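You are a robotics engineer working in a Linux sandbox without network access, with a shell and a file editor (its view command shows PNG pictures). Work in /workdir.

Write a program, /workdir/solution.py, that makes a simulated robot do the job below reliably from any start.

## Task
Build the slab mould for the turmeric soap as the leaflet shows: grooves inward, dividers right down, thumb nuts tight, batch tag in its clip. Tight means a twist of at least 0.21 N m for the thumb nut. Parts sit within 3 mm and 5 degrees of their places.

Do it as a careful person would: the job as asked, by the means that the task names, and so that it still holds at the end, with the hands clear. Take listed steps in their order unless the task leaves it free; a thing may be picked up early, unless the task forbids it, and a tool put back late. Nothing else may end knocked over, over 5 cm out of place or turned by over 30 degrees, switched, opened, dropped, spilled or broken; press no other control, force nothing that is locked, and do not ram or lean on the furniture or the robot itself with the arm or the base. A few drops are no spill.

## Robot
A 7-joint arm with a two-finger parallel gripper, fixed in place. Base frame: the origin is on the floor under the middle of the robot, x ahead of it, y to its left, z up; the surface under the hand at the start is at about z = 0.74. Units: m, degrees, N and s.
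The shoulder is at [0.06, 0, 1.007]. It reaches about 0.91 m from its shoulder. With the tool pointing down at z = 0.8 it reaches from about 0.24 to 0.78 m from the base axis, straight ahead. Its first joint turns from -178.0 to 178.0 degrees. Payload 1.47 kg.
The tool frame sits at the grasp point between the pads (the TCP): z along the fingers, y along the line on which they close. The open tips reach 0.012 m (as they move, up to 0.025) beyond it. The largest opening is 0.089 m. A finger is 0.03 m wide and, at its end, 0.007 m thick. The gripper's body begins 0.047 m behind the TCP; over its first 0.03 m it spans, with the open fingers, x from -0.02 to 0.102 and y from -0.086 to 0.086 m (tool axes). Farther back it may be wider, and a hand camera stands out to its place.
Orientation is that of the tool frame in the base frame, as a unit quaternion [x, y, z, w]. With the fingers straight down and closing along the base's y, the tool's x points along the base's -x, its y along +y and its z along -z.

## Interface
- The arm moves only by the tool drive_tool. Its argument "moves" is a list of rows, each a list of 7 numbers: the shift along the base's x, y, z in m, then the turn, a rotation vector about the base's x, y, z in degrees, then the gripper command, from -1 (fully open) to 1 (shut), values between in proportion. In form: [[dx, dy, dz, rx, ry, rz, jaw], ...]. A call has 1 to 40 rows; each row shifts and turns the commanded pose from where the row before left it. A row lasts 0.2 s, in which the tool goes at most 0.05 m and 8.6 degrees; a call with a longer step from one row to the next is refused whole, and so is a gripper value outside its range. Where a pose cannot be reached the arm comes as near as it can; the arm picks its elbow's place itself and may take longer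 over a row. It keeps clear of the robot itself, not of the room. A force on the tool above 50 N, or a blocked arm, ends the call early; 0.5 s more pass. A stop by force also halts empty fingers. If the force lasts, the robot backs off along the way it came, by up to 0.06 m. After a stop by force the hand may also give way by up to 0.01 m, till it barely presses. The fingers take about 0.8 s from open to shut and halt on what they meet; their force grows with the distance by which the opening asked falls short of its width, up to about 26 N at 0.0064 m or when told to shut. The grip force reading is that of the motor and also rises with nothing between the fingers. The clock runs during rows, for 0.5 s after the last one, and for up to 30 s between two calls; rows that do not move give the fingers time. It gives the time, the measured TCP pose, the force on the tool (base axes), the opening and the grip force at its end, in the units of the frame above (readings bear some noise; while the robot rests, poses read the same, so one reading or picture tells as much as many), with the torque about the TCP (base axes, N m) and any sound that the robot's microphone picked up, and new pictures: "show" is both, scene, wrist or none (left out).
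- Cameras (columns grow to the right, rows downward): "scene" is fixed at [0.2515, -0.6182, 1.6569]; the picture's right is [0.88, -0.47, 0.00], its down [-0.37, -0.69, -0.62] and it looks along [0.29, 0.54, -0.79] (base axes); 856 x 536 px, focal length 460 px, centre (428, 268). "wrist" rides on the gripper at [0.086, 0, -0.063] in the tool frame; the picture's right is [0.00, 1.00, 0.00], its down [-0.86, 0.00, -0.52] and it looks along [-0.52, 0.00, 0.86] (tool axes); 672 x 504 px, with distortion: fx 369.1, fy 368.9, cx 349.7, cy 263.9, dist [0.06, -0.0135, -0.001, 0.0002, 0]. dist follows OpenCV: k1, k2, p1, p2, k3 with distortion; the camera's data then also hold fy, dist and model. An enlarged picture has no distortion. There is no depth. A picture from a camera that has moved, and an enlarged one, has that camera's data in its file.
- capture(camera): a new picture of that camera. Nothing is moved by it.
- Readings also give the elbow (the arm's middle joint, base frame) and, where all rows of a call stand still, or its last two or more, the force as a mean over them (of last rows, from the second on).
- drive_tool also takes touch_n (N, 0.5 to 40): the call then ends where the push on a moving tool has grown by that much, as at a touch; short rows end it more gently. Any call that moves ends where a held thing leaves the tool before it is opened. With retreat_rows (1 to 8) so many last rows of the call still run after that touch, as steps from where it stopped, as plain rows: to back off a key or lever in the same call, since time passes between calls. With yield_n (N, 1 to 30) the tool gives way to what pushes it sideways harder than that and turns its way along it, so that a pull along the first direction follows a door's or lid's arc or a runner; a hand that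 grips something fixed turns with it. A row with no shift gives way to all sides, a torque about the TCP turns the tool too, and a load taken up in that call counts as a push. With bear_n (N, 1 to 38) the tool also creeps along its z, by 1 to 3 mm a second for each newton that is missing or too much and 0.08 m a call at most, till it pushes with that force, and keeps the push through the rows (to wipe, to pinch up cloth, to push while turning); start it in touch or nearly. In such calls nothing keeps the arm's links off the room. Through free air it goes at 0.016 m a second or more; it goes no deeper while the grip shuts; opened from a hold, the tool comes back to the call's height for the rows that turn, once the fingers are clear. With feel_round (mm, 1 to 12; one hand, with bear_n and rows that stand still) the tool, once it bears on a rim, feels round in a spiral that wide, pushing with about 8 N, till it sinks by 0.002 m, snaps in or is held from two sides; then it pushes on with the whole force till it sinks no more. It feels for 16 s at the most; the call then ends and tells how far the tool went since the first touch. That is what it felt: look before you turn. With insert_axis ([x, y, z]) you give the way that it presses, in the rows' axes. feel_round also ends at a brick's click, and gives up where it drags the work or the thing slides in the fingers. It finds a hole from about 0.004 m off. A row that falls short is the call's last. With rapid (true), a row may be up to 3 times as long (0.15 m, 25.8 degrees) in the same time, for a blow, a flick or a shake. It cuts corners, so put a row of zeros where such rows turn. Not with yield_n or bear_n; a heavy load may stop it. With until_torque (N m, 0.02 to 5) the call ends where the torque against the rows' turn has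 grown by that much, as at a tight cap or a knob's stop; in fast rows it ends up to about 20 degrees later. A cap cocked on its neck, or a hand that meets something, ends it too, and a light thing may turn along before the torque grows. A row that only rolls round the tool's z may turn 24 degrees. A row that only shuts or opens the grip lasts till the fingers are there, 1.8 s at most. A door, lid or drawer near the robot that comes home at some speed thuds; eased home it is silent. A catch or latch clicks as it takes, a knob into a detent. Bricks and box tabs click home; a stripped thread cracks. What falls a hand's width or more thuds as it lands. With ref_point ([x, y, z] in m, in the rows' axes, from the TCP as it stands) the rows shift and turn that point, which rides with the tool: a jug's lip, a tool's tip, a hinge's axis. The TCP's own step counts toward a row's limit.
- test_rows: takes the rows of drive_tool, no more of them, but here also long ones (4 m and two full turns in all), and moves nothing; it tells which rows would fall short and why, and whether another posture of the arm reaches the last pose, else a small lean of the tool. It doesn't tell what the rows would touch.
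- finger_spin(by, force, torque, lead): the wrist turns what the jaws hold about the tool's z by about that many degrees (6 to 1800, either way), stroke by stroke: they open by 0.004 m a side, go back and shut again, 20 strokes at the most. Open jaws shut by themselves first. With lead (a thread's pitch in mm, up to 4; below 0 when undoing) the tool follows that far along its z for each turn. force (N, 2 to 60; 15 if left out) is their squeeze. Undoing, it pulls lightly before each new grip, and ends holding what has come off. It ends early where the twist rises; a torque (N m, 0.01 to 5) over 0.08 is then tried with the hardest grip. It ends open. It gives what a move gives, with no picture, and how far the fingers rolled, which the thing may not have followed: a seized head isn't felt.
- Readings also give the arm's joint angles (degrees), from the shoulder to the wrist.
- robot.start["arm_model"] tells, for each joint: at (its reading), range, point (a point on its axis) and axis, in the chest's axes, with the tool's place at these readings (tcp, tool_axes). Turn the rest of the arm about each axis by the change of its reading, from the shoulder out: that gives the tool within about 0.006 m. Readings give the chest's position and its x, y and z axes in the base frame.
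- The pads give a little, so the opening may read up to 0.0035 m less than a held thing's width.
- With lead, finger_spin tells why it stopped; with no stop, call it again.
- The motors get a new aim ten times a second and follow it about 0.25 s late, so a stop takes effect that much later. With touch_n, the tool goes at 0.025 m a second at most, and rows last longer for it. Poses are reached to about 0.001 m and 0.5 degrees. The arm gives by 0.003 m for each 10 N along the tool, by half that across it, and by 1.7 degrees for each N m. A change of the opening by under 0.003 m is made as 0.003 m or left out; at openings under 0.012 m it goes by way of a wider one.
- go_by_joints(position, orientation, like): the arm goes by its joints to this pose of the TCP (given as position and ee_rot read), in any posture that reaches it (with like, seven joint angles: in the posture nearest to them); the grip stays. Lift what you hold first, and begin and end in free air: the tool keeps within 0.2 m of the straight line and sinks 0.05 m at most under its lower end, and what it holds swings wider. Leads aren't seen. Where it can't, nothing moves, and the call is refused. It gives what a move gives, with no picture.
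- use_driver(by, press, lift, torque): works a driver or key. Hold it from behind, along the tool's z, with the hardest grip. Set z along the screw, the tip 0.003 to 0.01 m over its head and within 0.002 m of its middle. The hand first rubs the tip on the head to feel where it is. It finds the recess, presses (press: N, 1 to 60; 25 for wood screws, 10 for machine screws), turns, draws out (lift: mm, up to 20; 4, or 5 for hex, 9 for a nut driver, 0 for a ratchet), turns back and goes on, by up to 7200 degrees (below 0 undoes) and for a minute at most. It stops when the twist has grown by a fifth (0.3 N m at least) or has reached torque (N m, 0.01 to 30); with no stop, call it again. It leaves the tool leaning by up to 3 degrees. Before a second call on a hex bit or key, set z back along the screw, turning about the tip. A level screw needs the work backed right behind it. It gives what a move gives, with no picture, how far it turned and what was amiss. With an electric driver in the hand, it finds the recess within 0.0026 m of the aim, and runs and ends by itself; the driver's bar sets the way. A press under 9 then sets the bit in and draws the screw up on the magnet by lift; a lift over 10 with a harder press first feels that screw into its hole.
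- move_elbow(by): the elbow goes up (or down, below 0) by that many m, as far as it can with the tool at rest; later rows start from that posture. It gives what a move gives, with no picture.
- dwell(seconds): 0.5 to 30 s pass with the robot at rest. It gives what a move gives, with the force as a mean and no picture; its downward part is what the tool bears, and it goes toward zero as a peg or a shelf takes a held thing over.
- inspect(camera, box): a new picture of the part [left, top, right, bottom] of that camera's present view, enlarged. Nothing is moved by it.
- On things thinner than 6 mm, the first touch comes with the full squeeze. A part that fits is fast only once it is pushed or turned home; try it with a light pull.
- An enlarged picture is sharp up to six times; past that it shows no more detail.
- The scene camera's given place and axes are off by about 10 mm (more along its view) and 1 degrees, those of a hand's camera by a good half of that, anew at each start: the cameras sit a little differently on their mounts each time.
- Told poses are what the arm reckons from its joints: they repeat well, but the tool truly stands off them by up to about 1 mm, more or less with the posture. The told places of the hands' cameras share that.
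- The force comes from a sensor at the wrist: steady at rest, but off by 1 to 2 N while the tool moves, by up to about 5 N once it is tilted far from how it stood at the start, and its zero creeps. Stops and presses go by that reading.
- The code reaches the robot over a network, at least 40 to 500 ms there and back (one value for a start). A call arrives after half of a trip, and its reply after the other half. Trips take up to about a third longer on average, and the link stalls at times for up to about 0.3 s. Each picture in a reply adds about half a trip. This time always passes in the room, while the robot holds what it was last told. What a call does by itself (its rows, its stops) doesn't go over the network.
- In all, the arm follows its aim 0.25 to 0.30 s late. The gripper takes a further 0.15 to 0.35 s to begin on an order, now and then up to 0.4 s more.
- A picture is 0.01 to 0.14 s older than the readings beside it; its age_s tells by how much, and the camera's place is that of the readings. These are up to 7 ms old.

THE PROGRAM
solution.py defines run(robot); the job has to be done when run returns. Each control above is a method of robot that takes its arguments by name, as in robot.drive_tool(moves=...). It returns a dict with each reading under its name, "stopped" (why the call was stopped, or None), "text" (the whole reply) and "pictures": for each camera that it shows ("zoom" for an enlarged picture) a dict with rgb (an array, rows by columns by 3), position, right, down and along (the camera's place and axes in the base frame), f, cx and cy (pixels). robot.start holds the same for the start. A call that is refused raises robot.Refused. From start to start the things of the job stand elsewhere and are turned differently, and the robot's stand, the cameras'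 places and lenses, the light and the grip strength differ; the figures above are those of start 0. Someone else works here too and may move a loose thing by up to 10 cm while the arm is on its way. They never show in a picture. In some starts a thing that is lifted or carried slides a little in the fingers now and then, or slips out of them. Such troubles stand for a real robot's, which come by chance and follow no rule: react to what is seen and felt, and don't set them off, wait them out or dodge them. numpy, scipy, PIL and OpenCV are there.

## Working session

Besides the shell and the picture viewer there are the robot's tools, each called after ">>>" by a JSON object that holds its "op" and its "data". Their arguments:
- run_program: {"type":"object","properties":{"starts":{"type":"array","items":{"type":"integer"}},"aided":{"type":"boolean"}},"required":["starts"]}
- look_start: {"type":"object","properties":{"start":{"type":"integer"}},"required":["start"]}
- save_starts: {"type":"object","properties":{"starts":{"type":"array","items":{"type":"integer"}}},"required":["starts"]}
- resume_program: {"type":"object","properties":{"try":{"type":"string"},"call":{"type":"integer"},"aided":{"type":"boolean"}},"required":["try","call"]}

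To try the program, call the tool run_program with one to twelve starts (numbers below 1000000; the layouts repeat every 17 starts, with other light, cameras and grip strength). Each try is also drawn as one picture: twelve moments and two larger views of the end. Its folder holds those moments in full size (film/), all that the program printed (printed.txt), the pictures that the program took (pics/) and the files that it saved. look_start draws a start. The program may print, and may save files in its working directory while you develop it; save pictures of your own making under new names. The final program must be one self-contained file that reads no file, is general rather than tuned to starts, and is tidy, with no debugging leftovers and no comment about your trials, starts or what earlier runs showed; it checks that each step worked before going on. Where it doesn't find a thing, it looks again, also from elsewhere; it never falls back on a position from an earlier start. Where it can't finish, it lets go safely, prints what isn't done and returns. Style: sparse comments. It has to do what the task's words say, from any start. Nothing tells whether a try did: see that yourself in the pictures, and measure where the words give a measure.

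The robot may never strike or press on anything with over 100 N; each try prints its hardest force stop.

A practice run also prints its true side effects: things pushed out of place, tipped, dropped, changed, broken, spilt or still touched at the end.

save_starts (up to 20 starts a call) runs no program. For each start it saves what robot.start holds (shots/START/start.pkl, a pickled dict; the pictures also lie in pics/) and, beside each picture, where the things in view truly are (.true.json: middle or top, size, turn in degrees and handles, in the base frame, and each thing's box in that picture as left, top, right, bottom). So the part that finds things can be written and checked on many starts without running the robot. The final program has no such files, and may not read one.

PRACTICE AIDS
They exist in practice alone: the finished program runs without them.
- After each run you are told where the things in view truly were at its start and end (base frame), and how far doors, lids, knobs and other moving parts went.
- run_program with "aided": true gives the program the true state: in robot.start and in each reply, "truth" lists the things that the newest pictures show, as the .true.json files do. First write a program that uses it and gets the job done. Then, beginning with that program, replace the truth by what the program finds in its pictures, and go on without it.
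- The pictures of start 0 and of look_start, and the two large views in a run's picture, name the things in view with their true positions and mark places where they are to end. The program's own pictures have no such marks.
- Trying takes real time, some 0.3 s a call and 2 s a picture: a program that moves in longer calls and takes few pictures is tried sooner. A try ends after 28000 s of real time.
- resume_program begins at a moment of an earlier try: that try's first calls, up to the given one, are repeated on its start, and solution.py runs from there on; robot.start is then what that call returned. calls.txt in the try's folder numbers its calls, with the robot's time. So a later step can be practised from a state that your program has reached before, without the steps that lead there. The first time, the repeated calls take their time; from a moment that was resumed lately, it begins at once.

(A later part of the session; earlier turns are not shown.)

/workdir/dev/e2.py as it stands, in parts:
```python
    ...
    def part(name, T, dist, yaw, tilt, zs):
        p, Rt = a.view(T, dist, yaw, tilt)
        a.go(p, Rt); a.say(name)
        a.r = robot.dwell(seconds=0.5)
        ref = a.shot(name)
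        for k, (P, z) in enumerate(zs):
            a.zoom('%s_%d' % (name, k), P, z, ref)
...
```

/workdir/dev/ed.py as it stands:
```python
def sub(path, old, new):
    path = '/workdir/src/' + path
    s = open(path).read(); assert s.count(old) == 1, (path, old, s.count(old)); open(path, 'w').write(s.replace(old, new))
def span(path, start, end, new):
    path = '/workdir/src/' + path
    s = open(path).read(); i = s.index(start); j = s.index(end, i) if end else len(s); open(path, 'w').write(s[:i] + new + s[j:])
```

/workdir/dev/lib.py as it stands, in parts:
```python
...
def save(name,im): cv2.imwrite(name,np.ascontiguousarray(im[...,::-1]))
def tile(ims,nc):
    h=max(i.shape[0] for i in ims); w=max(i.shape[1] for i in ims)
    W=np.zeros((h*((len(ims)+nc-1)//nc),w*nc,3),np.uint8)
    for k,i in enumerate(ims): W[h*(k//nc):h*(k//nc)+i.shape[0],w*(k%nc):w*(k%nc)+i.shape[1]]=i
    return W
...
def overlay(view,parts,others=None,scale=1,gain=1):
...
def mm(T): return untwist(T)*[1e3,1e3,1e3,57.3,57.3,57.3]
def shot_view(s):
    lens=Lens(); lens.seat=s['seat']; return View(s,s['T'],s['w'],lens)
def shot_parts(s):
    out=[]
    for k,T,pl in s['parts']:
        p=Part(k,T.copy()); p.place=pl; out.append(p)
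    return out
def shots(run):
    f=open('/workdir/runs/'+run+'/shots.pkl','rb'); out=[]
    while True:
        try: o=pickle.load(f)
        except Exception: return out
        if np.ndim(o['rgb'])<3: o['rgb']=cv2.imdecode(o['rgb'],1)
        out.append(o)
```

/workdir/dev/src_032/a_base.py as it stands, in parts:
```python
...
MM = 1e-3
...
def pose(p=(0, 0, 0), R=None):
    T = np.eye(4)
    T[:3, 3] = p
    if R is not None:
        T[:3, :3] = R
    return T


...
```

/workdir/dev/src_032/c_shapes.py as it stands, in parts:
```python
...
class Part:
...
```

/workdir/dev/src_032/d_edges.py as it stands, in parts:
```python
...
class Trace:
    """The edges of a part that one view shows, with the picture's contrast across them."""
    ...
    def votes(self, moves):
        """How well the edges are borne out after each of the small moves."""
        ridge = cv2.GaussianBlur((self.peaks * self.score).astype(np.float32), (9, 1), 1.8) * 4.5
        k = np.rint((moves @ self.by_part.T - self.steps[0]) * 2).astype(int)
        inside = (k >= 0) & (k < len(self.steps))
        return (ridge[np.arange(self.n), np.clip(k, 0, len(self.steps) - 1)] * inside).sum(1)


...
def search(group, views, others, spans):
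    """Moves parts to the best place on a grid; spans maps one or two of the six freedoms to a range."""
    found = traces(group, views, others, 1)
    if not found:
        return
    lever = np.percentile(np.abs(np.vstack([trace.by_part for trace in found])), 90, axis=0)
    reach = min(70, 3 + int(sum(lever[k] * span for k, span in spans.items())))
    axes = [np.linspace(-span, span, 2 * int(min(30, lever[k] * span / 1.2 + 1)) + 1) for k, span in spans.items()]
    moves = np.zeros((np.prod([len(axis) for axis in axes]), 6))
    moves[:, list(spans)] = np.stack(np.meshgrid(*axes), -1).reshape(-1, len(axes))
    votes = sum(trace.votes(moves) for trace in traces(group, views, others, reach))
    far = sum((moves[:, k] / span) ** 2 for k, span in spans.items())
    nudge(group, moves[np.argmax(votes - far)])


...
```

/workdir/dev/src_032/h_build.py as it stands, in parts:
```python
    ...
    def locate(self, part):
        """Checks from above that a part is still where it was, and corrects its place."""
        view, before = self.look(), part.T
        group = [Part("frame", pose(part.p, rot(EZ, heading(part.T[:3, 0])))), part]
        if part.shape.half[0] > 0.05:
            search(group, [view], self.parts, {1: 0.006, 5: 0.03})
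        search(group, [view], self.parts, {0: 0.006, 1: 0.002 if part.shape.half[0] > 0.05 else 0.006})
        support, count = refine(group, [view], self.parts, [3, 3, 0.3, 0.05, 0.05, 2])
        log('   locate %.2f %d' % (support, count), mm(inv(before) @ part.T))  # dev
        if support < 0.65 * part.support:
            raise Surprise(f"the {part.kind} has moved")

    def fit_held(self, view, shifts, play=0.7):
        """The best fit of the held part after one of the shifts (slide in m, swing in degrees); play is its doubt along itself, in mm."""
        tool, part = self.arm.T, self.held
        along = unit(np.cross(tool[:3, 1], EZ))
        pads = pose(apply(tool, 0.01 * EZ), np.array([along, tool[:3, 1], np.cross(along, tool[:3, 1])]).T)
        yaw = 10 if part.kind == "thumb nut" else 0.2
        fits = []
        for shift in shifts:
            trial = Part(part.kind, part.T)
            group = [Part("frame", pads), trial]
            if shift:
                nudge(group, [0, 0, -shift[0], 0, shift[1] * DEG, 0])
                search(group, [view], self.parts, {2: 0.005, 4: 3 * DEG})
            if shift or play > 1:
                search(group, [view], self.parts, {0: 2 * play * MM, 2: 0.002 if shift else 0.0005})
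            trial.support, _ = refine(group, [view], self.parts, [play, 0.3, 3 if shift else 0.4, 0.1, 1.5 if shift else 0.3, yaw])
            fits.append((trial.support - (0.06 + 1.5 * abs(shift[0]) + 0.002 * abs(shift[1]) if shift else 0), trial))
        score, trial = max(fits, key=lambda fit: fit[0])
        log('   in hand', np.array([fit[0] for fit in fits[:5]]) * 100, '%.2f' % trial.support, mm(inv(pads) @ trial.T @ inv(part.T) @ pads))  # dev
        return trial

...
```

```bash
cd /workdir/dev; python - <<'E'
from ed import *
sub('d_edges.py','''        """How well the edges are borne out after each of the small moves."""
        ridge = cv2.GaussianBlur((self.peaks * self.score).astype(np.float32), (9, 1), 1.8) * 4.5
        k = np.rint((moves @ self.by_part.T - self.steps[0]) * 2).astype(int)
        inside = (k >= 0) & (k < len(self.steps))
''','''        """How well the edges are borne out after each of the small moves; those that hardly move have no say."""
        ridge = cv2.GaussianBlur((self.peaks * self.score).astype(np.float32), (9, 1), 1.8) * 4.5
        k = np.rint((moves @ self.by_part.T - self.steps[0]) * 2).astype(int)
        inside = (k >= 0) & (k < len(self.steps)) & (np.ptp(k, axis=0) > 0.15 * np.ptp(k))
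''')
sub('d_edges.py','''for trace in found])), 90, axis=0)''','''for trace in found])), 98, axis=0)''')
sub('h_build.py','''            search(group, [view], self.parts, {1: 0.006, 5: 0.03})
        search(group, [view], self.parts, {0: 0.006, 1: 0.002 if part.shape.half[0] > 0.05 else 0.006})
''','''            search(group, [view], self.parts, {1: 0.006, 5: 0.03})
            search(group, [view], self.parts, {0: 0.006})
        else:
            search(group, [view], self.parts, {0: 0.006, 1: 0.006})
''')
sub('h_build.py','''{0: 2 * play * MM, 2: 0.002 if shift else 0.0005})''','''{0: 2 * play * MM})''')
E
time python t22.py 032_start122 032_start125 032_start127 032_start129 032_start134 032_start135 032_start155 032_start160 | sed 's/np.float64//g'
```

```text
batch tag      hover   0 n=  1 x med 0.6 p90 0.6 z p90 0.0 max 0.0 bad 0 []
batch tag      hover   6 n=  2 x med 0.4 p90 0.4 z p90 0.0 max 0.0 bad 0 []
batch tag      locate  0 n=  3 x med 0.3 p90 0.3 z p90 0.7 max 0.8 bad 0 []
batch tag      locate  3 n=  6 x med 0.3 p90 0.3 z p90 0.8 max 0.8 bad 0 []
batch tag      pick    0 n=  2 x med 0.2 p90 0.3 z p90 0.6 max 0.6 bad 0 []
batch tag      pick    2 n=  4 x med 0.2 p90 0.3 z p90 0.6 max 0.6 bad 0 []
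clamp bar      hover   0 n= 29 x med 0.3 p90 0.7 z p90 0.6 max 0.9 bad 0 []
clamp bar      hover   6 n= 58 x med 7.1 p90 8.2 z p90 0.6 max 1.2 bad 50 [('start125', 249, (5.6)), ('start125', 271, (7.7))]
clamp bar      locate  0 n= 17 x med 0.3 p90 0.7 z p90 0.8 max 0.8 bad 0 []
clamp bar      locate  3 n= 34 x med 0.3 p90 0.8 z p90 0.8 max 0.8 bad 0 []
clamp bar      pick    0 n= 14 x med 0.3 p90 0.8 z p90 0.7 max 0.8 bad 0 []
clamp bar      pick    2 n= 28 x med 0.5 p90 0.9 z p90 0.7 max 0.8 bad 1 [('start135', 262, (2.3))]
cross divider  hover   0 n= 32 x med 0.3 p90 0.9 z p90 1.0 max 4.4 bad 0 []
cross divider  hover   6 n= 64 x med 0.6 p90 6.5 z p90 1.1 max 4.7 bad 18 [('start122', 196, (-7.1)), ('start122', 202, (-6.6))]
cross divider  locate  0 n= 30 x med 0.4 p90 1.0 z p90 0.5 max 0.7 bad 0 []
cross divider  locate  3 n= 60 x med 0.4 p90 1.0 z p90 0.5 max 0.7 bad 0 []
cross divider  pick    0 n= 24 x med 0.4 p90 0.7 z p90 0.5 max 0.8 bad 0 []
cross divider  pick    2 n= 48 x med 0.4 p90 0.9 z p90 0.5 max 0.8 bad 2 [('start134', 139, (-4.6)), ('start134', 166, (-5.1))]
long divider   hover   0 n= 16 x med 0.3 p90 1.2 z p90 1.0 max 1.5 bad 0 []
long divider   hover   6 n= 32 x med 0.5 p90 1.7 z p90 1.1 max 2.5 bad 2 [('start129', 162, (6.4)), ('start135', 163, (3.0))]
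long divider   locate  0 n= 12 x med 0.2 p90 0.4 z p90 0.4 max 0.9 bad 0 []
long divider   locate  3 n= 24 x med 0.2 p90 0.4 z p90 0.4 max 0.9 bad 0 []
long divider   pick    0 n= 12 x med 0.2 p90 0.7 z p90 0.6 max 1.0 bad 0 []
long divider   pick    2 n= 24 x med 0.2 p90 0.7 z p90 0.7 max 1.0 bad 0 []
long wall      hover   0 n= 13 x med 0.3 p90 0.6 z p90 1.1 max 1.3 bad 0 []
long wall      hover   6 n= 26 x med 0.3 p90 0.7 z p90 1.1 max 1.3 bad 1 [('start129', 97, (-4.1))]
long wall      locate  0 n= 13 x med 0.3 p90 0.5 z p90 0.8 max 0.9 bad 0 []
long wall      locate  3 n= 26 x med 0.3 p90 0.6 z p90 0.8 max 0.9 bad 0 []
long wall      pick    0 n= 12 x med 0.2 p90 0.6 z p90 0.9 max 1.2 bad 0 []
long wall      pick    2 n= 24 x med 0.3 p90 0.6 z p90 1.0 max 1.2 bad 0 []
short wall     hover   0 n= 12 x med 0.4 p90 0.7 z p90 0.9 max 1.1 bad 0 []
short wall     hover   6 n= 24 x med 0.4 p90 0.7 z p90 0.9 max 1.1 bad 1 [('start129', 103, (-3.3))]
short wall     locate  0 n= 23 x med 0.4 p90 0.8 z p90 1.0 max 1.4 bad 0 []
short wall     locate  3 n= 46 x med 0.4 p90 0.8 z p90 1.0 max 1.4 bad 0 []
short wall     pick    0 n= 20 x med 0.4 p90 0.9 z p90 1.0 max 1.0 bad 1 [('start134', 57, (2.3))]
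short wall     pick    2 n= 40 x med 0.4 p90 0.9 z p90 1.0 max 1.0 bad 2 [('start134', 57, (2.2)), ('start134', 57, (2.5))]
real	1m45.118s
user	2m0.314s
sys	0m1.018s
```

```bash
cd /workdir/dev; cat > /tmp/a.py <<'E'
import sys; sys.path.insert(0,'/workdir/dev')
from lib import *
ims=[]
for run,i in (('032_start134',139),('032_start134',166),('032_start122',196),('032_start122',202),('032_start129',162),('032_start125',249)):
    s=shots(run)[i]; v=shot_view(s); ps=shot_parts(s)
    ps.append(Part(s['held'][0],s['T']@inv(s['held'][1])))
    ims.append(overlay(v,ps)[:330,130:580]); print(run,i,mm(s['held'][1]))
save('/tmp/m.png',tile(ims,3))
E
python /tmp/a.py
```

```text
032_start134 139 [ -1.78   0.    15.92 179.32   0.    15.83]
032_start134 166 [  0.12   0.    13.55 180.01   0.     0.21]
032_start122 196 [   1.66    0.06   14.7  -179.99    0.02   -0.2 ]
032_start122 202 [  -0.43    0.06   14.1  -179.99    0.01   -0.32]
032_start129 162 [  -0.71   -0.03   24.9  -180.01    0.17    1.06]
032_start125 249 [   0.48    0.41   22.92 -180.      0.01   -0.58]
```

View /tmp/m.png

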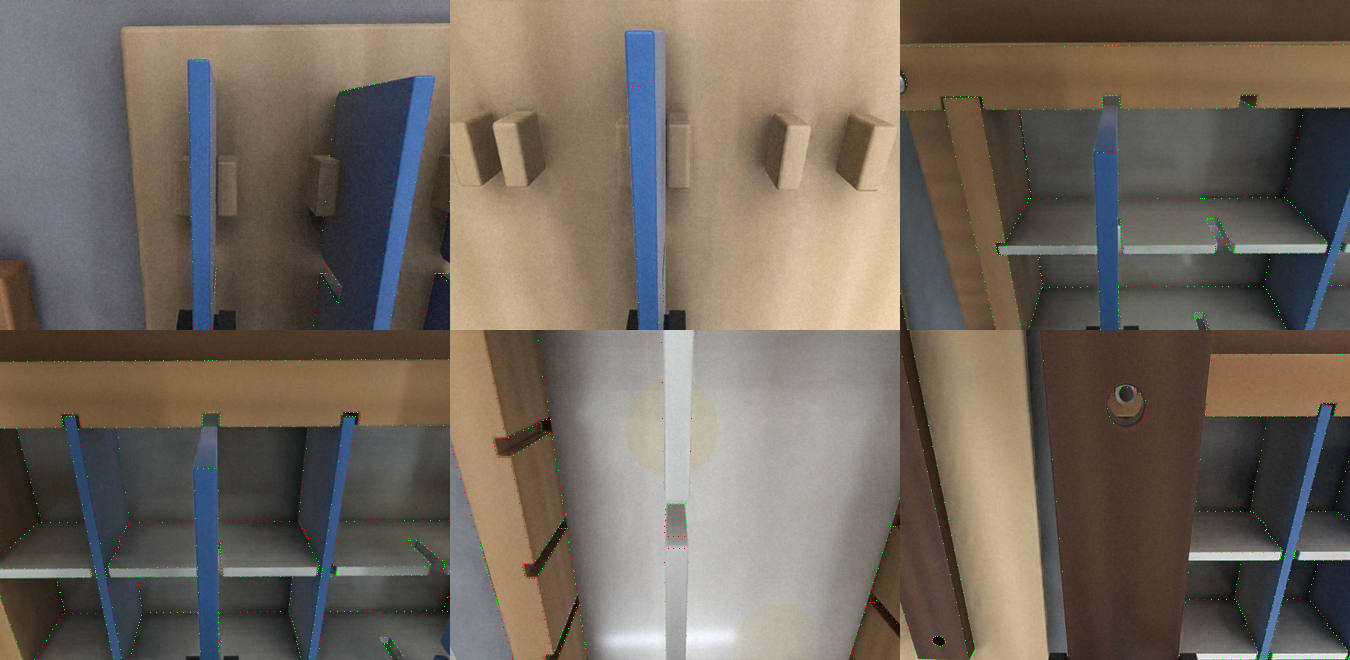

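```bash
cd /workdir/dev; cat > /tmp/a.py <<'E'
import sys; sys.path.insert(0,'/workdir/dev')
from lib import *
for run,i,offs,span in (('032_start134',139,(-2,2),.004),('032_start122',196,(-6,6),.0074)):
    s=shots(run)[i]; v=shot_view(s); ps=shot_parts(s)
    for off in offs:
        part=Part(s['held'][0],s['T']@inv(s['held'][1])@pose([off*MM,0,0]))
        t=Trace(part,v,ps,50); k=np.abs(t.by_part[:,0])>100
        print(run,off,t.n); print(np.c_[t.local[k,0]*1e3,t.local[k,1],t.by_part[k,:1]/1e3][::3])
        moves=np.zeros((31,6)); moves[:,0]=np.linspace(-span,span,31); print(np.round(t.votes(moves)).astype(int))
        b=part.T; search([part],[v],ps,{0:span}); print(mm(inv(b)@part.T))
E
python /tmp/a.py
```

```text
032_start134 -2 43
[[ 82.3   -1.33  25.     0.     1.     0.     6.27]
 [ 82.3    1.33  25.     0.     1.     0.     6.27]
 [ 24.3   -2.   -14.13   0.     0.     1.    -0.16]
 [ 24.3   -2.    -4.89   0.     0.     1.    -0.18]]
[0 0 0 0 0 0 0 0 0 0 0 0 0 0 0 0 0 0 0 0 0 1 1 3 1 0 0 0 0 0 0]
[ 2.1  0.   0.  -0.   0.  -0. ]
032_start134 2 45
[[ 82.3   -1.33  25.     0.     1.     0.     6.56]
 [ 82.3    1.33  25.     0.     1.     0.     6.55]
 [ 24.3   -2.   -14.13   0.     0.     1.    -0.18]
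 [ 24.3   -2.    -4.89   0.     0.     1.    -0.19]]
[0 0 0 0 0 0 1 1 4 0 0 0 0 0 0 0 0 0 0 0 0 0 0 0 1 1 2 3 1 0 0]
[ 3.27  0.    0.   -0.    0.   -0.  ]
032_start122 -6 59
[[ 82.3   -1.33 -25.     0.     1.     0.     3.67]
 [ 82.3    1.33 -25.     0.     1.     0.     3.67]
 [ 82.3    0.44  25.     0.     1.     0.     5.57]
 [ 82.3    2.     2.95   0.     0.     1.     0.75]
 [ 82.3    2.    12.75   0.     0.     1.     0.83]
 [ 82.3    2.    22.55   0.     0.     1.     0.93]]
[1 2 1 0 0 0 0 0 0 0 0 0 0 1 1 1 2 2 3 3 3 3 3 3 3 2 3 5 3 2 2]
[ 5.92  0.    0.    0.   -0.    0.  ]
032_start122 6 43
[[82.3  -1.33 25.    0.    1.    0.    6.8 ]
 [82.3   1.33 25.    0.    1.    0.    6.8 ]]
[0 0 0 1 1 0 0 0 0 0 0 0 0 0 0 1 0 1 0 0 2 0 0 0 0 0 0 0 0 0 0]
[ 1.23  0.    0.    0.   -0.    0.  ]
```

```bash
cd /workdir/dev; python - <<'E'
from ed import *
sub('d_edges.py','''    axes = [np.linspace(-span, span, 2 * int(min(30, lever[k] * span / 1.2 + 1)) + 1) for k, span in spans.items()]
''','''    step, most = (0.4, 200) if len(spans) == 1 else (1.2, 30)
    axes = [np.linspace(-span, span, 2 * int(min(most, lever[k] * span / step + 1)) + 1) for k, span in spans.items()]
''')
E
time python t22.py 032_start122 032_start125 032_start127 032_start129 032_start134 032_start135 032_start155 032_start160 | sed 's/np.float64//g' | grep -v "bad 0"
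```

```text
clamp bar      hover   6 n= 58 x med 7.3 p90 8.1 z p90 0.6 max 1.1 bad 53 [('start125', 249, (5.9)), ('start125', 271, (7.7))]
clamp bar      pick    2 n= 28 x med 0.6 p90 1.0 z p90 0.7 max 0.8 bad 1 [('start135', 262, (2.3))]
cross divider  hover   6 n= 64 x med 0.7 p90 7.2 z p90 1.1 max 4.7 bad 20 [('start122', 196, (-8.4)), ('start122', 202, (-6.6))]
cross divider  pick    2 n= 48 x med 0.4 p90 0.8 z p90 0.5 max 0.8 bad 1 [('start134', 166, (-3.8))]
long divider   hover   6 n= 32 x med 0.5 p90 1.7 z p90 1.2 max 2.5 bad 2 [('start129', 162, (6.3)), ('start135', 163, (3.0))]
long wall      hover   6 n= 26 x med 0.3 p90 0.7 z p90 1.1 max 1.3 bad 1 [('start129', 97, (-4.1))]
short wall     pick    0 n= 20 x med 0.4 p90 0.9 z p90 1.0 max 1.0 bad 1 [('start134', 57, (2.5))]
short wall     pick    2 n= 40 x med 0.4 p90 0.9 z p90 1.0 max 1.0 bad 1 [('start134', 57, (2.5))]
real	1m44.154s
user	1m57.907s
sys	0m1.005s
```

```bash
cd /workdir; python dev/sum.py 032 2>&1 | cut -c1-600
```

```text
032_start122 L3 RuntimeError: dev time limit | worst 1.5 BAD 4 ['cross divider [-0. 45.  0.]', 'clamp bar [-36.  83. -62.]'] | minchk 0.93 | fd:DROP rearr:lw fd:DROP [the short wall is not where it was thought to be]x2 rearr:sw fd:DROP rearr:ld fd:DROP [no cross divider is in sight]x6
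032_start125 L6 RuntimeError: dev time limit | worst 1.4 | minchk 0.91 | :refused fd:DROP fd:refusedx4 rearr:lw [the fingers met something] rl:refusedx4 rearr:lw rl:refused [the fingers met something] rl:refusedx2 rearr:lw [the fingers met something] rl:refusedx4 rearr:lw rl:refused [the fingers met something] rl:refusedx2 rearr:lw [the fingers met something] rl:refusedx4 rearr:lw rl:refused [the fingers met something] rl:refusedx4 rearr:lw rl:refusedx2 rearr:lw fd:DROP fd:refused rearr:s
032_start127 L8 RuntimeError: dev time limit | worst 1.5 BAD 1 ['batch tag [457. -13. -12.]'] | minchk 0.92 | fd:DROP rearr:lwx2 fd:DROP [the fingers missed the short wall]x4 rearr:sw fd:DROP rearr:ld fd:DROPx2 rearr:cb [the clamp bar is not where it was thought to be] fd:DROP tn:felt [no thumb nut is in sight]x2
032_start129 L10 RuntimeError: dev time limit | worst 1.8 BAD 1 ['batch tag [-158.  116.  -20.]'] | minchk 0.94 | :refused fd:DROP fd:refused [the long wall is not where it was thought to be] fd:refused [the long wall is not where it was thought to be] fd:refused [the long wall is not where it was thought to be] fd:refused rearr:lw fd:DROP fd:refused rearr:sw fd:DROP fd:refused rearr:ldx2 fd:DROP fd:refused fd:DROP fd:refused fd:DROP fd:refused tn:felt fd:DROP fd:refused rearr:bt rb:DROP rb:refused rearr:bt [the fingers missed t
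032_start134 L15 <run_path>.Trouble: there is no way to take the cross divider | worst 2.4 BAD 4 ['cross divider [  1. -43.   0.]', 'clamp bar [ 11.  85. -62.]'] | minchk 0.90 | :refused lw:refusedx2 fd:DROP fd:refused rearr:lw fd:DROP fd:refused fd:DROP fd:refused rearr:ld cd:backx5 [the cross divider does not go in] cd:refused fd:DROP fd:refused cd:back rearr:cd [there is no way to take the cross divider] rc:refused rearr:cd [there is no way to take the cross divider] rc:refused rearr:cd [there is no way to take the cross divider] rc:refused rearr:cd [there is no way to take the cross divi
032_start135 L16 RuntimeError: dev time limit | worst 2.0 BAD 2 ['clamp bar [ -0. 268.  -0.]', 'batch tag [423.  -5. -12.]'] | minchk 0.92 | rearr:lw fd:DROP [the fingers met something]x5 rearr:sw fd:DROPx3 [no clamp bar is in sight]x6
032_start155 L2 RuntimeError: dev time limit | worst 2.2 BAD 1 ['batch tag [439. -24. -12.]'] | minchk 0.90 | fd:DROP rearr:lw fd:DROP rearr:swx2 fd:DROP rearr:ld cd:backx5 [the cross divider does not go in] fd:DROP rearr:cdx4 [there is no way to take the cross divider] rearr:cd rc:DROP rearr:cd fd:DROP rearr:tn tn:felt rearr:tn fd:DROP [no thumb nut is in sight]x2
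032_start160 L7 <run_path>.Trouble: a clamp bar does not stay in its place | worst 0.9 BAD 3 ['clamp bar [0. 0. 7.]', 'clamp bar [  0. 268.   7.]'] | minchk 0.50 | fd:DROP rearr:lw [the fingers missed the long wall] rearr:lw [the long wall is not where it was thought to be] rearr:lw lw:DROP adopt:lw fd:DROP rearr:sw fd:DROP cd:backx2 fd:DROPx2 cb:back cb:recheck cb:notin cb:recheck cb:notin cb:recheck cb:notin cb:recheck cb:notin cb:recheck cb:notin cb:recheck cb:notin cb:recheck cb:notin cb:recheck cb:notin cb:recheck cb:notin cb:recheck cb:notin cb:recheck cb:notin cb:back cb
```

```bash
cd /workdir; grep -n "rearrange\|transfer\|gripped\|SURPRISE\|examined\|locate \|drag" runs/032_start125/log.txt | grep -v "\[[0-9]* locate" | sed -n 1,36p | cut -c1-170; grep "creep<pick" runs/032_start125/trace.txt | grep stopped | cut -c1-150 | head
```

```text
26:   locate 0.94 236 [-0.1  0.   0.3 -0.  -0.  -0. ]
27:   gripped 18.1 short 0.0
32:SURPRISE the part slipped out
54:   examined 0.94 [ 0.  -1.2 -0.3  0.4  0.1  0.2] [  0.1 100.    0.3]
57:   locate 0.96 235 [-0.3  0.1  0.1 -0.  -0.   0. ]
58:   gripped 18.1 short 0.0
80:# rearrange long wall [(array([-477.6,   70.5,  -10.9]), array([  0.1, 100. ,   0.3]))]
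82:   transfer cost 4.26 [ 25.5  21.2  -4.  -37.3 -99.8 114.8] open 64 1
84:   locate 0.97 335 [-0.3  0.8  0.5 -0.  -0.  -0. ]
86:SURPRISE the fingers met something
107:   examined 0.93 [-0.1 -1.2 -0.5  0.3  0.   0.2] [  0.2 100.    0.3]
108:# rearrange long wall [(array([-477.5,   70.6,  -11. ]), array([  0.2, 100. ,   0.3]))]
110:   transfer cost 5.30 [ 35.5  22.4  -7.1  75.2 -17.  -13.3] open 64 1
113:   locate 0.97 284 [ 0.1 -0.  -0.1  0.  -0.  -0. ]
115:SURPRISE the fingers met something
134:   examined 0.86 [-0.1  0.8 -0.5  0.6  0.   0.1] [  0.  100.    0.4]
135:# rearrange long wall [(array([-477.7,   70.7,   -9.3]), array([  0. , 100. ,   0.4]))]
137:   transfer cost 4.97 [  7.9  23.1  -7.2 -31.4 -98.4 125.9] open 64 1
139:   locate 0.89 340 [ 0.1 -0.2  0.2 -0.   0.  -0. ]
141:SURPRISE the fingers met something
162:   examined 0.93 [ 0.1 -1.2 -0.3  0.1  0.   0.2] [  0.1 100.    0.4]
163:# rearrange long wall [(array([-477.6,   70.5,  -11.1]), array([  0.1, 100. ,   0.4]))]
165:   transfer cost 4.63 [ 40.5  21.2  -4.  -37.3 -99.8 114.8] open 64 1
168:   locate 0.98 337 [ 0. -0.  0.  0.  0. -0.]
170:SURPRISE the fingers met something
189:   examined 0.88 [-0.3  0.1 -0.2  0.1  0.   0.2] [ -0.  100.    0.5]
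190:# rearrange long wall [(array([-477.9,   70.9,   -9.5]), array([ -0. , 100. ,   0.5]))]
192:   transfer cost 5.72 [ 37.9  23.1  -7.2  74.4 -23.7 -18.5] open 64 1
194:   locate 0.98 258 [ 0.  -0.1  0.1  0.  -0.  -0. ]
196:SURPRISE the fingers met something
217:   examined 0.93 [-0.1 -1.5 -0.6  0.2  0.   0.2] [  0.1 100.    0.3]
218:# rearrange long wall [(array([-477.4,   70.6,  -10.8]), array([  0.1, 100. ,   0.3]))]
220:   transfer cost 6.61 [-16.8  22.7  -7.1 -47.4 -89.4 114.4] open 64 1
223:   locate 0.91 250 [-0.  -0.1  0.2 -0.  -0.   0. ]
225:SURPRISE the fingers met something
246:   examined 0.92 [ 0.1 -1.3 -0.5  0.   0.   0.1] [  0.1 100.    0.7]
@163 350s creep<pick [532.7 639.7 778.9] tilt [33.6  6.4] yaw -90.4 F [ 0.2 -0.8  1.1] M [1. 1. 4.] w 64.4 stopped in row 4: the force on the tool cha
@217 454s creep<pick [524.3 634.3 780.1] tilt [19.5 13.1] yaw 89.7 F [ 0.  -0.2  0.8] M [-2.  0.  0.] w 63.6 stopped in row 4: the force on the tool c
@272 562s creep<pick [550.  634.2 782.2] tilt [27.  12.1] yaw -90.4 F [ 0.3 -0.2  0.3] M [-1.  5.  1.] w 64.4 stopped in row 5: the force on the tool 
@326 662s creep<pick [518.  640.  777.8] tilt [33.8  6.5] yaw -89.9 F [-0.5 -0.2  0. ] M [ 2. -6.  1.] w 63.6 stopped in row 5: the force on the tool 
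@383 776s creep<pick [521.4 635.5 781.9] tilt [26.9 12.1] yaw 89.7 F [ 0.3 -0.1  0.8] M [-1. -3.  0.] w 64.4 stopped in row 4: the force on the tool c
@438 880s creep<pick [569.4 634.2 780.7] tilt [40.3  9.4] yaw -90.6 F [-0.3 -0.2  0.9] M [-1.  4.  0.] w 63.6 stopped in row 5: the force on the tool 
@513 1028s creep<pick [491.1 645.2 774.2] tilt [40.5  0. ] yaw -90.3 F [ 0.2 -0.5  0.8] M [0. 4. 3.] w 64.0 stopped in row 6: the force on the tool ch
@771 1542s creep<pick [546.3 370.7 782.7] tilt [9.2 3.8] yaw -70.8 F [ 0.1 -0.4  1. ] M [4. 8. 3.] w 64.4 stopped in row 3: the force on the tool chan
@1000 1983s creep<pick [ 581.7 -229.9  780.2] tilt [-1.1 43.8] yaw -88.4 F [ 1.1 -0.7  0.8] M [ 8. 11. 13.] w 26.0 stopped in row 6: the force on the 
@1043 2065s creep<pick [535.5 365.4 776.9] tilt [0.3 0.6] yaw -90.1 F [ 0.9 -0.7  0.9] M [ 7. 14.  0.] w 40.7 stopped in row 5: the force on the tool 
```

```bash
cd /workdir; for r in 127 135; do grep -n "^# short\|rearrange sh\|transfer\|gripped\|SURPRISE\|examined\|locate \|drag" runs/032_start$r/log.txt | grep -v "\[[0-9]* locate" | grep -B1 -A14 -m1 "SURPRISE the fingers" | cut -c1-170;  grep "creep<pick" runs/032_start$r/trace.txt | grep stopped | cut -c1-150 | head -8; done
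```

```text
149:   gripped 27.9 short 0.0
150:SURPRISE the fingers missed the short wall
164:# short wall [418.5  34.1  11.6] [  0.1   0.6 100. ] cost 3.38 G [ 0.   0.  21.8] z [   0.   -0. -100.] 605s
166:   locate 0.92 192 [ 0.1  0.2  0.  -0.   0.   0. ]
167:   gripped 29.2 short 0.0
168:SURPRISE the fingers missed the short wall
182:# short wall [424.3  34.6  12.1] [ -0.1   2.5 100. ] cost 3.38 G [-0.  -0.  21.8] z [   0.    0. -100.] 682s
184:   locate 0.80 192 [-0.3  0.2 -0.  -0.   0.  -0.1]
185:   gripped 28.9 short 0.0
186:SURPRISE the fingers missed the short wall
200:# short wall [432.   34.1  11.5] [ -0.1  -0.5 100. ] cost 4.84 G [-6.7  0.  25.9] z [ 46.9  -0.  -88.3] 772s
202:   locate 0.94 186 [-0.2  0.2  0.2  0.   0.   0. ]
203:   gripped 29.2 short 0.0
204:SURPRISE the fingers missed the short wall
218:# rearrange short wall [(array([417.8,  44.3,  12.2]), array([  0.3,  -0. , 100. ])), (array([440.6,  34. ,  12.1]), array([  0. ,   0.2, 100. ]))]
219:   transfer cost 5.26 [-70.3   0.   38.8 180.    0.    0. ] open 15 1
@583 1144s creep<pick [587.  209.8 782.5] tilt [-0.4 -3.1] yaw -74.0 F [0.3 1.1 0.4] M [-15.   7.  -1.] w 63.6 stopped in row 3: the force on the tool
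123:   locate 0.85 126 [ 0.2  0.3  0.  -0.  -0.  -0.1]
125:SURPRISE the fingers met something
152:   examined 0.74 [ 0.1 -2.4  0.2 -5.7  0.2  0. ] [  0.1  -1.9 100. ]
153:# short wall [293.9  29.9  10.8] [  0.1  -1.9 100. ] cost 1.12 G [-45.    0.   13.8] z [   0.   -0. -100.] 669s
155:   locate 0.85 90 [ 0.2 -0.  -0.1  0.  -0.   0.1]
157:SURPRISE the fingers met something
177:   examined 0.74 [-0.1 -0.1  0.1 -0.2  0.3 -0. ] [-0.2  6.4 99.8]
178:# short wall [291.8  28.9  11.6] [-0.2  6.4 99.8] cost 1.12 G [45.   0.  13.8] z [   0.   -0. -100.] 795s
180:   locate 0.77 135 [ 0.5  0.1 -0.1  0.  -0.   0. ]
182:SURPRISE the fingers met something
202:   examined 0.75 [-0.  -0.1  0.5 -0.3  0.1 -0. ] [-0.1  6.4 99.8]
203:# short wall [291.9  28.6  11.6] [-0.1  6.4 99.8] cost 1.47 G [-4.8  0.  17.9] z [ 46.9  -0.  -88.3] 920s
205:   locate 0.87 112 [ 0.1 -0.1 -0.2 -0.   0.   0.1]
207:SURPRISE the fingers met something
227:   examined 0.73 [ 0.  -0.   0.4 -0.2  0.1 -0. ] [-0.1  6.4 99.8]
228:# short wall [291.9  28.6  11.8] [-0.1  6.4 99.8] cost 0.00 G [-0.  -0.  13.8] z [   0.    0. -100.] 1048s
@228 508s creep<pick [ 583.1 -245.5  801.1] tilt [-0.   4.9] yaw -89.3 F [0.3 1.  0.8] M [ 5.  4. -2.] w 27.2 stopped in row 5: the force on the tool 
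@298 682s creep<pick [ 537.6 -244.   800.5] tilt [ 0.2 -0.6] yaw -89.3 F [0.1 1.1 0.1] M [ 6. -2. -5.] w 27.2 stopped in row 4: the force on the tool 
@358 808s creep<pick [ 625.7 -244.   797.2] tilt [-0.1  3.6] yaw -89.2 F [-0.2  1.5  0.3] M [ 7. -2. -5.] w 27.2 stopped in row 5: the force on the to
@418 933s creep<pick [ 566.7 -246.   803.7] tilt [26.8  3.7] yaw -89.3 F [-1.   0.9  0.7] M [ 3. -5. -8.] w 27.2 stopped in row 5: the force on the to
@479 1066s creep<pick [ 578.6 -245.7  799.1] tilt [-0.1  3.7] yaw 90.7 F [-0.7  1.4  0.6] M [ 4. -1. -2.] w 27.2 stopped in row 5: the force on the to
```

```bash
cd /workdir; sed -n 128,150p runs/032_start127/log.txt | cut -c1-160; sed -n 104,125p runs/032_start135/log.txt | cut -c1-160; cat > /tmp/b.py <<'E'
import sys; sys.path.insert(0,'/workdir/dev')
from lib import *
ims=[]
for a in sys.argv[1:]:
    run,i=a.split(':'); o=i.endswith('o'); i=int(i.rstrip('o'))
    s=shots(run)[i]; v=shot_view(s); ps=shot_parts(s)
    if s['held']: ps.append(Part(s['held'][0],s['T']@inv(s['held'][1])))
    im=overlay(v,ps) if o else s['rgb'].copy(); cv2.putText(im,a+' '+s['name'],(5,15),0,.5,(255,0,255)); ims.append(im)
save('/tmp/m.png',tile(ims,2 if len(ims)<5 else 3))
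E
cp /tmp/b.py dev/shw.py
```

```text
   [53 survey 442s]
   [54 survey 448s]
   [55 survey 453s]
   [56 survey 457s]
   [57 survey 460s]
   [58 survey 470s]
   [59 survey 475s]
   [60 survey 479s]
   [61 survey 483s]
   [62 study 495s]
   [63 study 502s]
   [64 study 507s]
survey sw96 cd94 cd94 cd93 cb93 cd93 bt93 tn92 tn92 ld91 cb91 ld90 tn90 tn90 sw76 13 seat [-2.3  1.6  3.3  0.4 -0.  -0. ] cpu 104s mem 215MB
STATE s255 call 255
   [65 study 522s]
   [66 study 529s]
   [67 study 533s]
   examined 0.75 [ 0.1 -3.6 -0.2 -8.   0.7  0.2] [ -0.2 -24.5  96.9]
# short wall [398.   42.7  12.2] [  0.  -14.3  99. ] cost 3.02 G [-2.1  0.  24. ] z [ 17.4  -0.  -98.5] 533s
   [68 locate 538s]
   locate 0.96 116 [ 0.1  0.1 -0.1 -0.   0.  -0.1]
   gripped 27.9 short 0.0
SURPRISE the fingers missed the short wall
   [42 survey 394s]
   [43 survey 400s]
   [44 survey 404s]
   [45 survey 409s]
   [46 survey 419s]
   [47 survey 427s]
   [48 survey 431s]
   [49 survey 436s]
   [50 study 453s]
   [51 study 459s]
   [52 study 464s]
survey sw92 cd92 cb92 cb92 tn92 cd92 tn91 cd91 ld91 tn90 ld90 bt89 tn88 sw70 13 seat [ 0.9  3.   2.2  0.3 -0.6 -0. ] cpu 68s mem 216MB
STATE s214 call 214
   [53 study 483s]
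   [54 study 490s]
   [55 study 495s]
   examined 0.67 [-0.1 -0.2 -0.4 -0.1  0.2  0. ] [-0.2  8.4 99.6]
# short wall [291.4  30.6   9. ] [-0.2  8.4 99.6] cost 0.00 G [ 0.   0.  13.8] z [   0.   -0. -100.] 495s
   [56 locate 500s]
   locate 0.85 126 [ 0.2  0.3  0.  -0.  -0.  -0.1]
      stop: stopped in row 5: the force on the tool changed by as much as was asked; the commanded pos
SURPRISE the fingers met something
```

```bash
cd /workdir; python dev/shw.py 032_start127:66o 032_start127:68o 032_start135:54o 032_start135:56o
```

```text
(no output)
```

View /tmp/m.png

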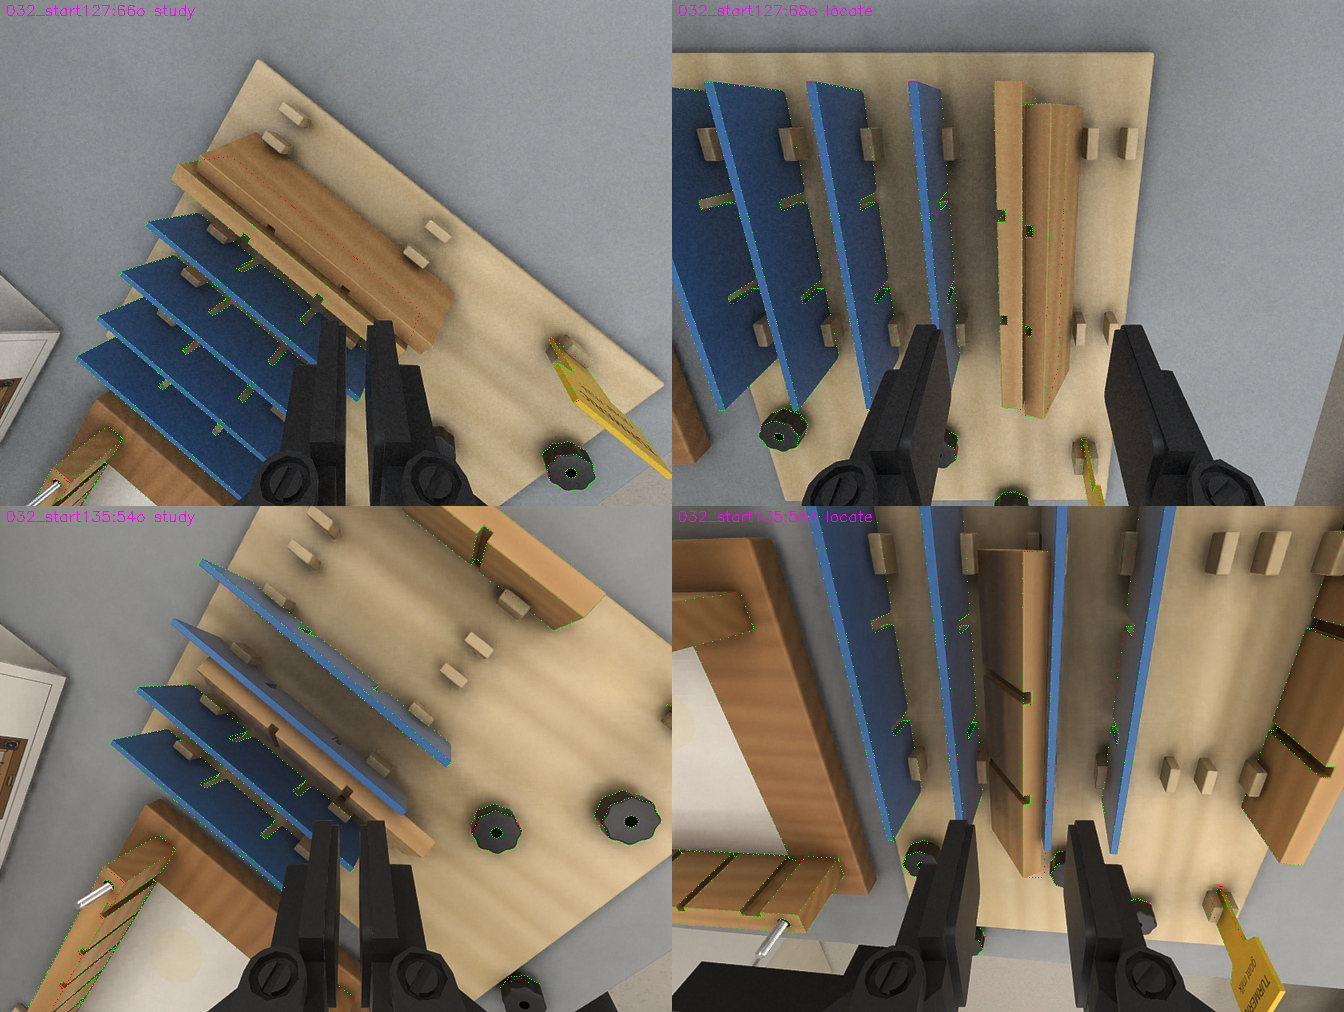

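```bash
cd /workdir; cat dev/t20.py dev/t21.py; for r in 122 135 160 127 155 129; do echo == $r; grep -n "forced drop\|^survey" runs/032_start$r/log.txt | cut -c1-110 | awk '{print}' | tail -7; done
```

```text
from lib import *
import time
WANT={"clamp bar":2,"cross divider":4,"long divider":2,"long wall":2,"short wall":2,"batch tag":1,"thumb nut":4}
def redo(run):
    S=shots(run); idx=[i for i,s in enumerate(S) if s['name']=='survey'][:9]
    lens=Lens(); lens.seat=S[idx[0]]['seat']; lens.cast=S[idx[0]]['cast']; mould=shot_parts(S[idx[0]])[:2]
    mk=lambda s: View(s,s['T'],s['w'],lens)
    first=[mk(s) for s in S[:idx[0]] if s['name']=='begin'][-5:]
    lens.blur=blur_of(mould[0],first)
    V=[mk(S[i]) for i in [idx[0]-1]+idx]
    tr=[]
    for i in idx:
        for t in truth_parts(S[i]['truth'] or []):
            if not any(q.kind==t.kind and norm(q.p-t.p)<.003 for q in tr): tr.append(t)
    return S,lens,mould,first,V,tr
if __name__=='__main__':
  VERB[0]='-v' in sys.argv
  for run in [a for a in sys.argv[1:] if a!='-v']:
    S,lens,mould,first,V,tr=redo(run); t0=time.time()
    F=find_parts(V,mould,WANT); t1=time.time(); s0=mm(lens.seat); n0=len(F)
    sup=calibrate(lens,mould[0],F,first+V,(2.5,1.5,1.5,1,1)); mould[1].T=mould[0].T; t2=time.time()
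    F=find_parts(V,mould,WANT,F)
    print(run,'blur %.2f'%lens.blur,'t %.0f %.0f %.0f'%(t1-t0,t2-t1,time.time()-t2),n0,len(F),'cal %.2f'%sup,mm(lens.seat)-s0,' '.join('%s%s%.0f'%(p.kind[0],p.kind.split()[1][0],p.support*100) for p in F))
    for p in tr:
        if p.kind=='base': continue
        c=[f for f in F if f.kind==p.kind]; f=min(c,key=lambda f:norm(f.p-p.p)) if c else None
        if f is None or norm(f.p-p.p)>.003 or p.tilt or ('wall' in p.kind and f.T[:3,0]@p.T[:3,0]<.99) or f.T[2,2]<.998:
            print('   ',p.kind,p.p*1e3,'tilt',p.tilt,*(() if f is None else ((f.p-p.p)*1e3,'tilt %.0f'%np.degrees(np.arccos(f.T[2,2])),'x.x %.2f'%(f.T[:3,0]@p.T[:3,0]),'%.2f'%f.support)))
    for f in F:
        if f.kind=='thumb nut' and f.T[2,2]<.998: print('    found nut',f.p*1e3,'tilt %.0f'%np.degrees(np.arccos(f.T[2,2])),'%.2f'%f.support)
  import resource; print('mem',resource.getrusage(resource.RUSAGE_SELF).ru_maxrss//1024)
"""offline: what would rearrange do in saved states"""
from st import *
import time
class Stop(Exception): pass
def dry(job,kind=None):
    VERB[0]=1
    def stop(*a,**k): raise Stop
    job.travel=stop
    kind=kind or next(k for k in PLACES if job.free_places(k))
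    for p in job.loose: p.examined=True
    t=time.time()
    try: job.add(kind)
    except Stop: pass
    except Surprise as e: print('SURPRISE',e)
    print('   %.1fs'%(time.time()-t))
if __name__=='__main__':
    for a in sys.argv[1:]:
        r,*c=a.split(':'); job=state(r,int(c[0]) if c else None); print(job.file); dry(job)
== 122
386:# forced drop cross divider 7
448:survey bt94 cd93 cd93 cb92 cb92 tn91 tn90 tn90 tn90 34 seat [  1.7  -3.6 -14.   -0.1   0.2   0.4] cpu 474s
541:survey bt93 cb92 cb92 tn90 tn90 tn90 tn90 28 seat [  1.7  -3.6 -14.   -0.1   0.2   0.4] cpu 587s mem 433MB
582:survey bt93 cb93 cb92 tn90 tn90 tn90 tn89 28 seat [  1.7  -3.6 -14.   -0.1   0.2   0.4] cpu 699s mem 433MB
623:survey bt93 cb92 cb92 tn91 tn91 tn90 tn90 28 seat [  1.7  -3.6 -14.   -0.1   0.2   0.4] cpu 802s mem 433MB
664:survey cb92 cb92 bt91 tn90 tn90 tn90 tn90 28 seat [  1.7  -3.6 -14.   -0.1   0.2   0.4] cpu 896s mem 433MB
705:survey bt94 cb93 cb92 tn91 tn91 tn90 tn90 28 seat [  1.7  -3.6 -14.   -0.1   0.2   0.4] cpu 995s mem 433MB
== 135
549:# forced drop clamp bar 4
584:survey cb93 tn90 tn90 bt90 tn90 tn89 31 seat [ 0.9  3.   2.2  0.3 -0.6 -0. ] cpu 283s mem 383MB
641:survey bt91 tn90 tn90 tn90 tn88 28 seat [ 0.9  3.   2.2  0.3 -0.6 -0. ] cpu 309s mem 383MB
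673:survey bt91 tn91 tn90 tn90 tn89 28 seat [ 0.9  3.   2.2  0.3 -0.6 -0. ] cpu 334s mem 383MB
705:survey tn90 tn90 bt90 tn89 tn88 28 seat [ 0.9  3.   2.2  0.3 -0.6 -0. ] cpu 359s mem 383MB
737:survey bt91 tn91 tn90 tn89 tn88 28 seat [ 0.9  3.   2.2  0.3 -0.6 -0. ] cpu 384s mem 383MB
769:survey bt90 tn90 tn90 tn89 tn88 28 seat [ 0.9  3.   2.2  0.3 -0.6 -0. ] cpu 406s mem 383MB
== 160
275:# forced drop long divider 5
290:survey bt92 cd92 cd92 tn92 tn91 tn91 ld90 tn89 cb79 cd93 cd92 ld89 cb93 10 seat [ 1.5 -0.2  0.1 -0.  -0.6 
489:# forced drop cross divider 5
503:survey cb93 tn93 tn92 bt92 tn91 tn91 cb89 cd94 10 seat [ 1.5 -0.2  0.1 -0.  -0.6 -0.4] cpu 149s mem 192MB
538:# forced drop clamp bar 6
598:survey cb89 tn89 tn89 tn88 tn88 bt88 31 seat [ 1.5 -0.2  0.1 -0.  -0.6 -0.4] cpu 312s mem 383MB
1526:survey cb94 tn92 tn92 tn92 tn92 bt91 cb90 10 seat [ 1.5 -0.2  0.1 -0.  -0.6 -0.4] cpu 368s mem 383MB
== 127
399:survey cd94 cd94 tn94 tn93 cd93 cb93 tn92 bt91 tn91 cb92 cd91 10 seat [-2.3  1.6  3.3  0.4 -0.  -0. ] cpu 
521:# forced drop clamp bar 4
535:survey cb94 tn92 tn92 tn92 bt92 tn92 cb83 10 seat [-2.3  1.6  3.3  0.4 -0.  -0. ] cpu 205s mem 215MB
587:survey tn93 tn92 tn92 bt92 tn91 cb93 10 seat [-2.3  1.6  3.3  0.4 -0.  -0. ] cpu 213s mem 215MB
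620:# forced drop thumb nut 4
693:survey tn92 tn91 tn91 bt89 40 seat [-2.3  1.6  3.3  0.4 -0.  -0. ] cpu 597s mem 460MB
827:survey bt90 34 seat [-2.3  1.6  3.3  0.4 -0.  -0. ] cpu 816s mem 460MB
== 155
657:survey bt96 tn93 tn92 cb92 cd92 cb92 tn85 tn84 10 seat [  2.7   2.1 -12.3   0.2  -0.3  -0.4] cpu 150s mem 
687:survey bt95 tn93 tn92 cb92 cb91 tn86 tn84 cd90 10 seat [  2.7   2.1 -12.3   0.2  -0.3  -0.4] cpu 160s mem 
784:# forced drop clamp bar 3
798:survey bt97 tn93 tn92 tn86 tn85 cb93 10 seat [  2.7   2.1 -12.3   0.2  -0.3  -0.4] cpu 169s mem 198MB
937:# forced drop thumb nut 6
1004:survey bt94 31 seat [  2.7   2.1 -12.3   0.2  -0.3  -0.4] cpu 449s mem 360MB
1062:survey bt94 28 seat [  2.7   2.1 -12.3   0.2  -0.3  -0.4] cpu 646s mem 360MB
== 129
598:# forced drop thumb nut 4
613:survey tn93 tn91 tn91 bt90 tn89 10 seat [-0.9 -3.8  2.9 -0.  -0.2  0. ] cpu 256s mem 215MB
716:# forced drop batch tag 6
732:survey bt92 10 seat [-0.9 -3.8  2.9 -0.  -0.2  0. ] cpu 270s mem 215MB
765:survey bt75 13 seat [-0.9 -3.8  2.9 -0.  -0.2  0. ] cpu 289s mem 215MB
819:survey  28 seat [-0.9 -3.8  2.9 -0.  -0.2  0. ] cpu 395s mem 331MB
855:survey bt90 22 seat [-0.9 -3.8  2.9 -0.  -0.2  0. ] cpu 464s mem 331MB
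```

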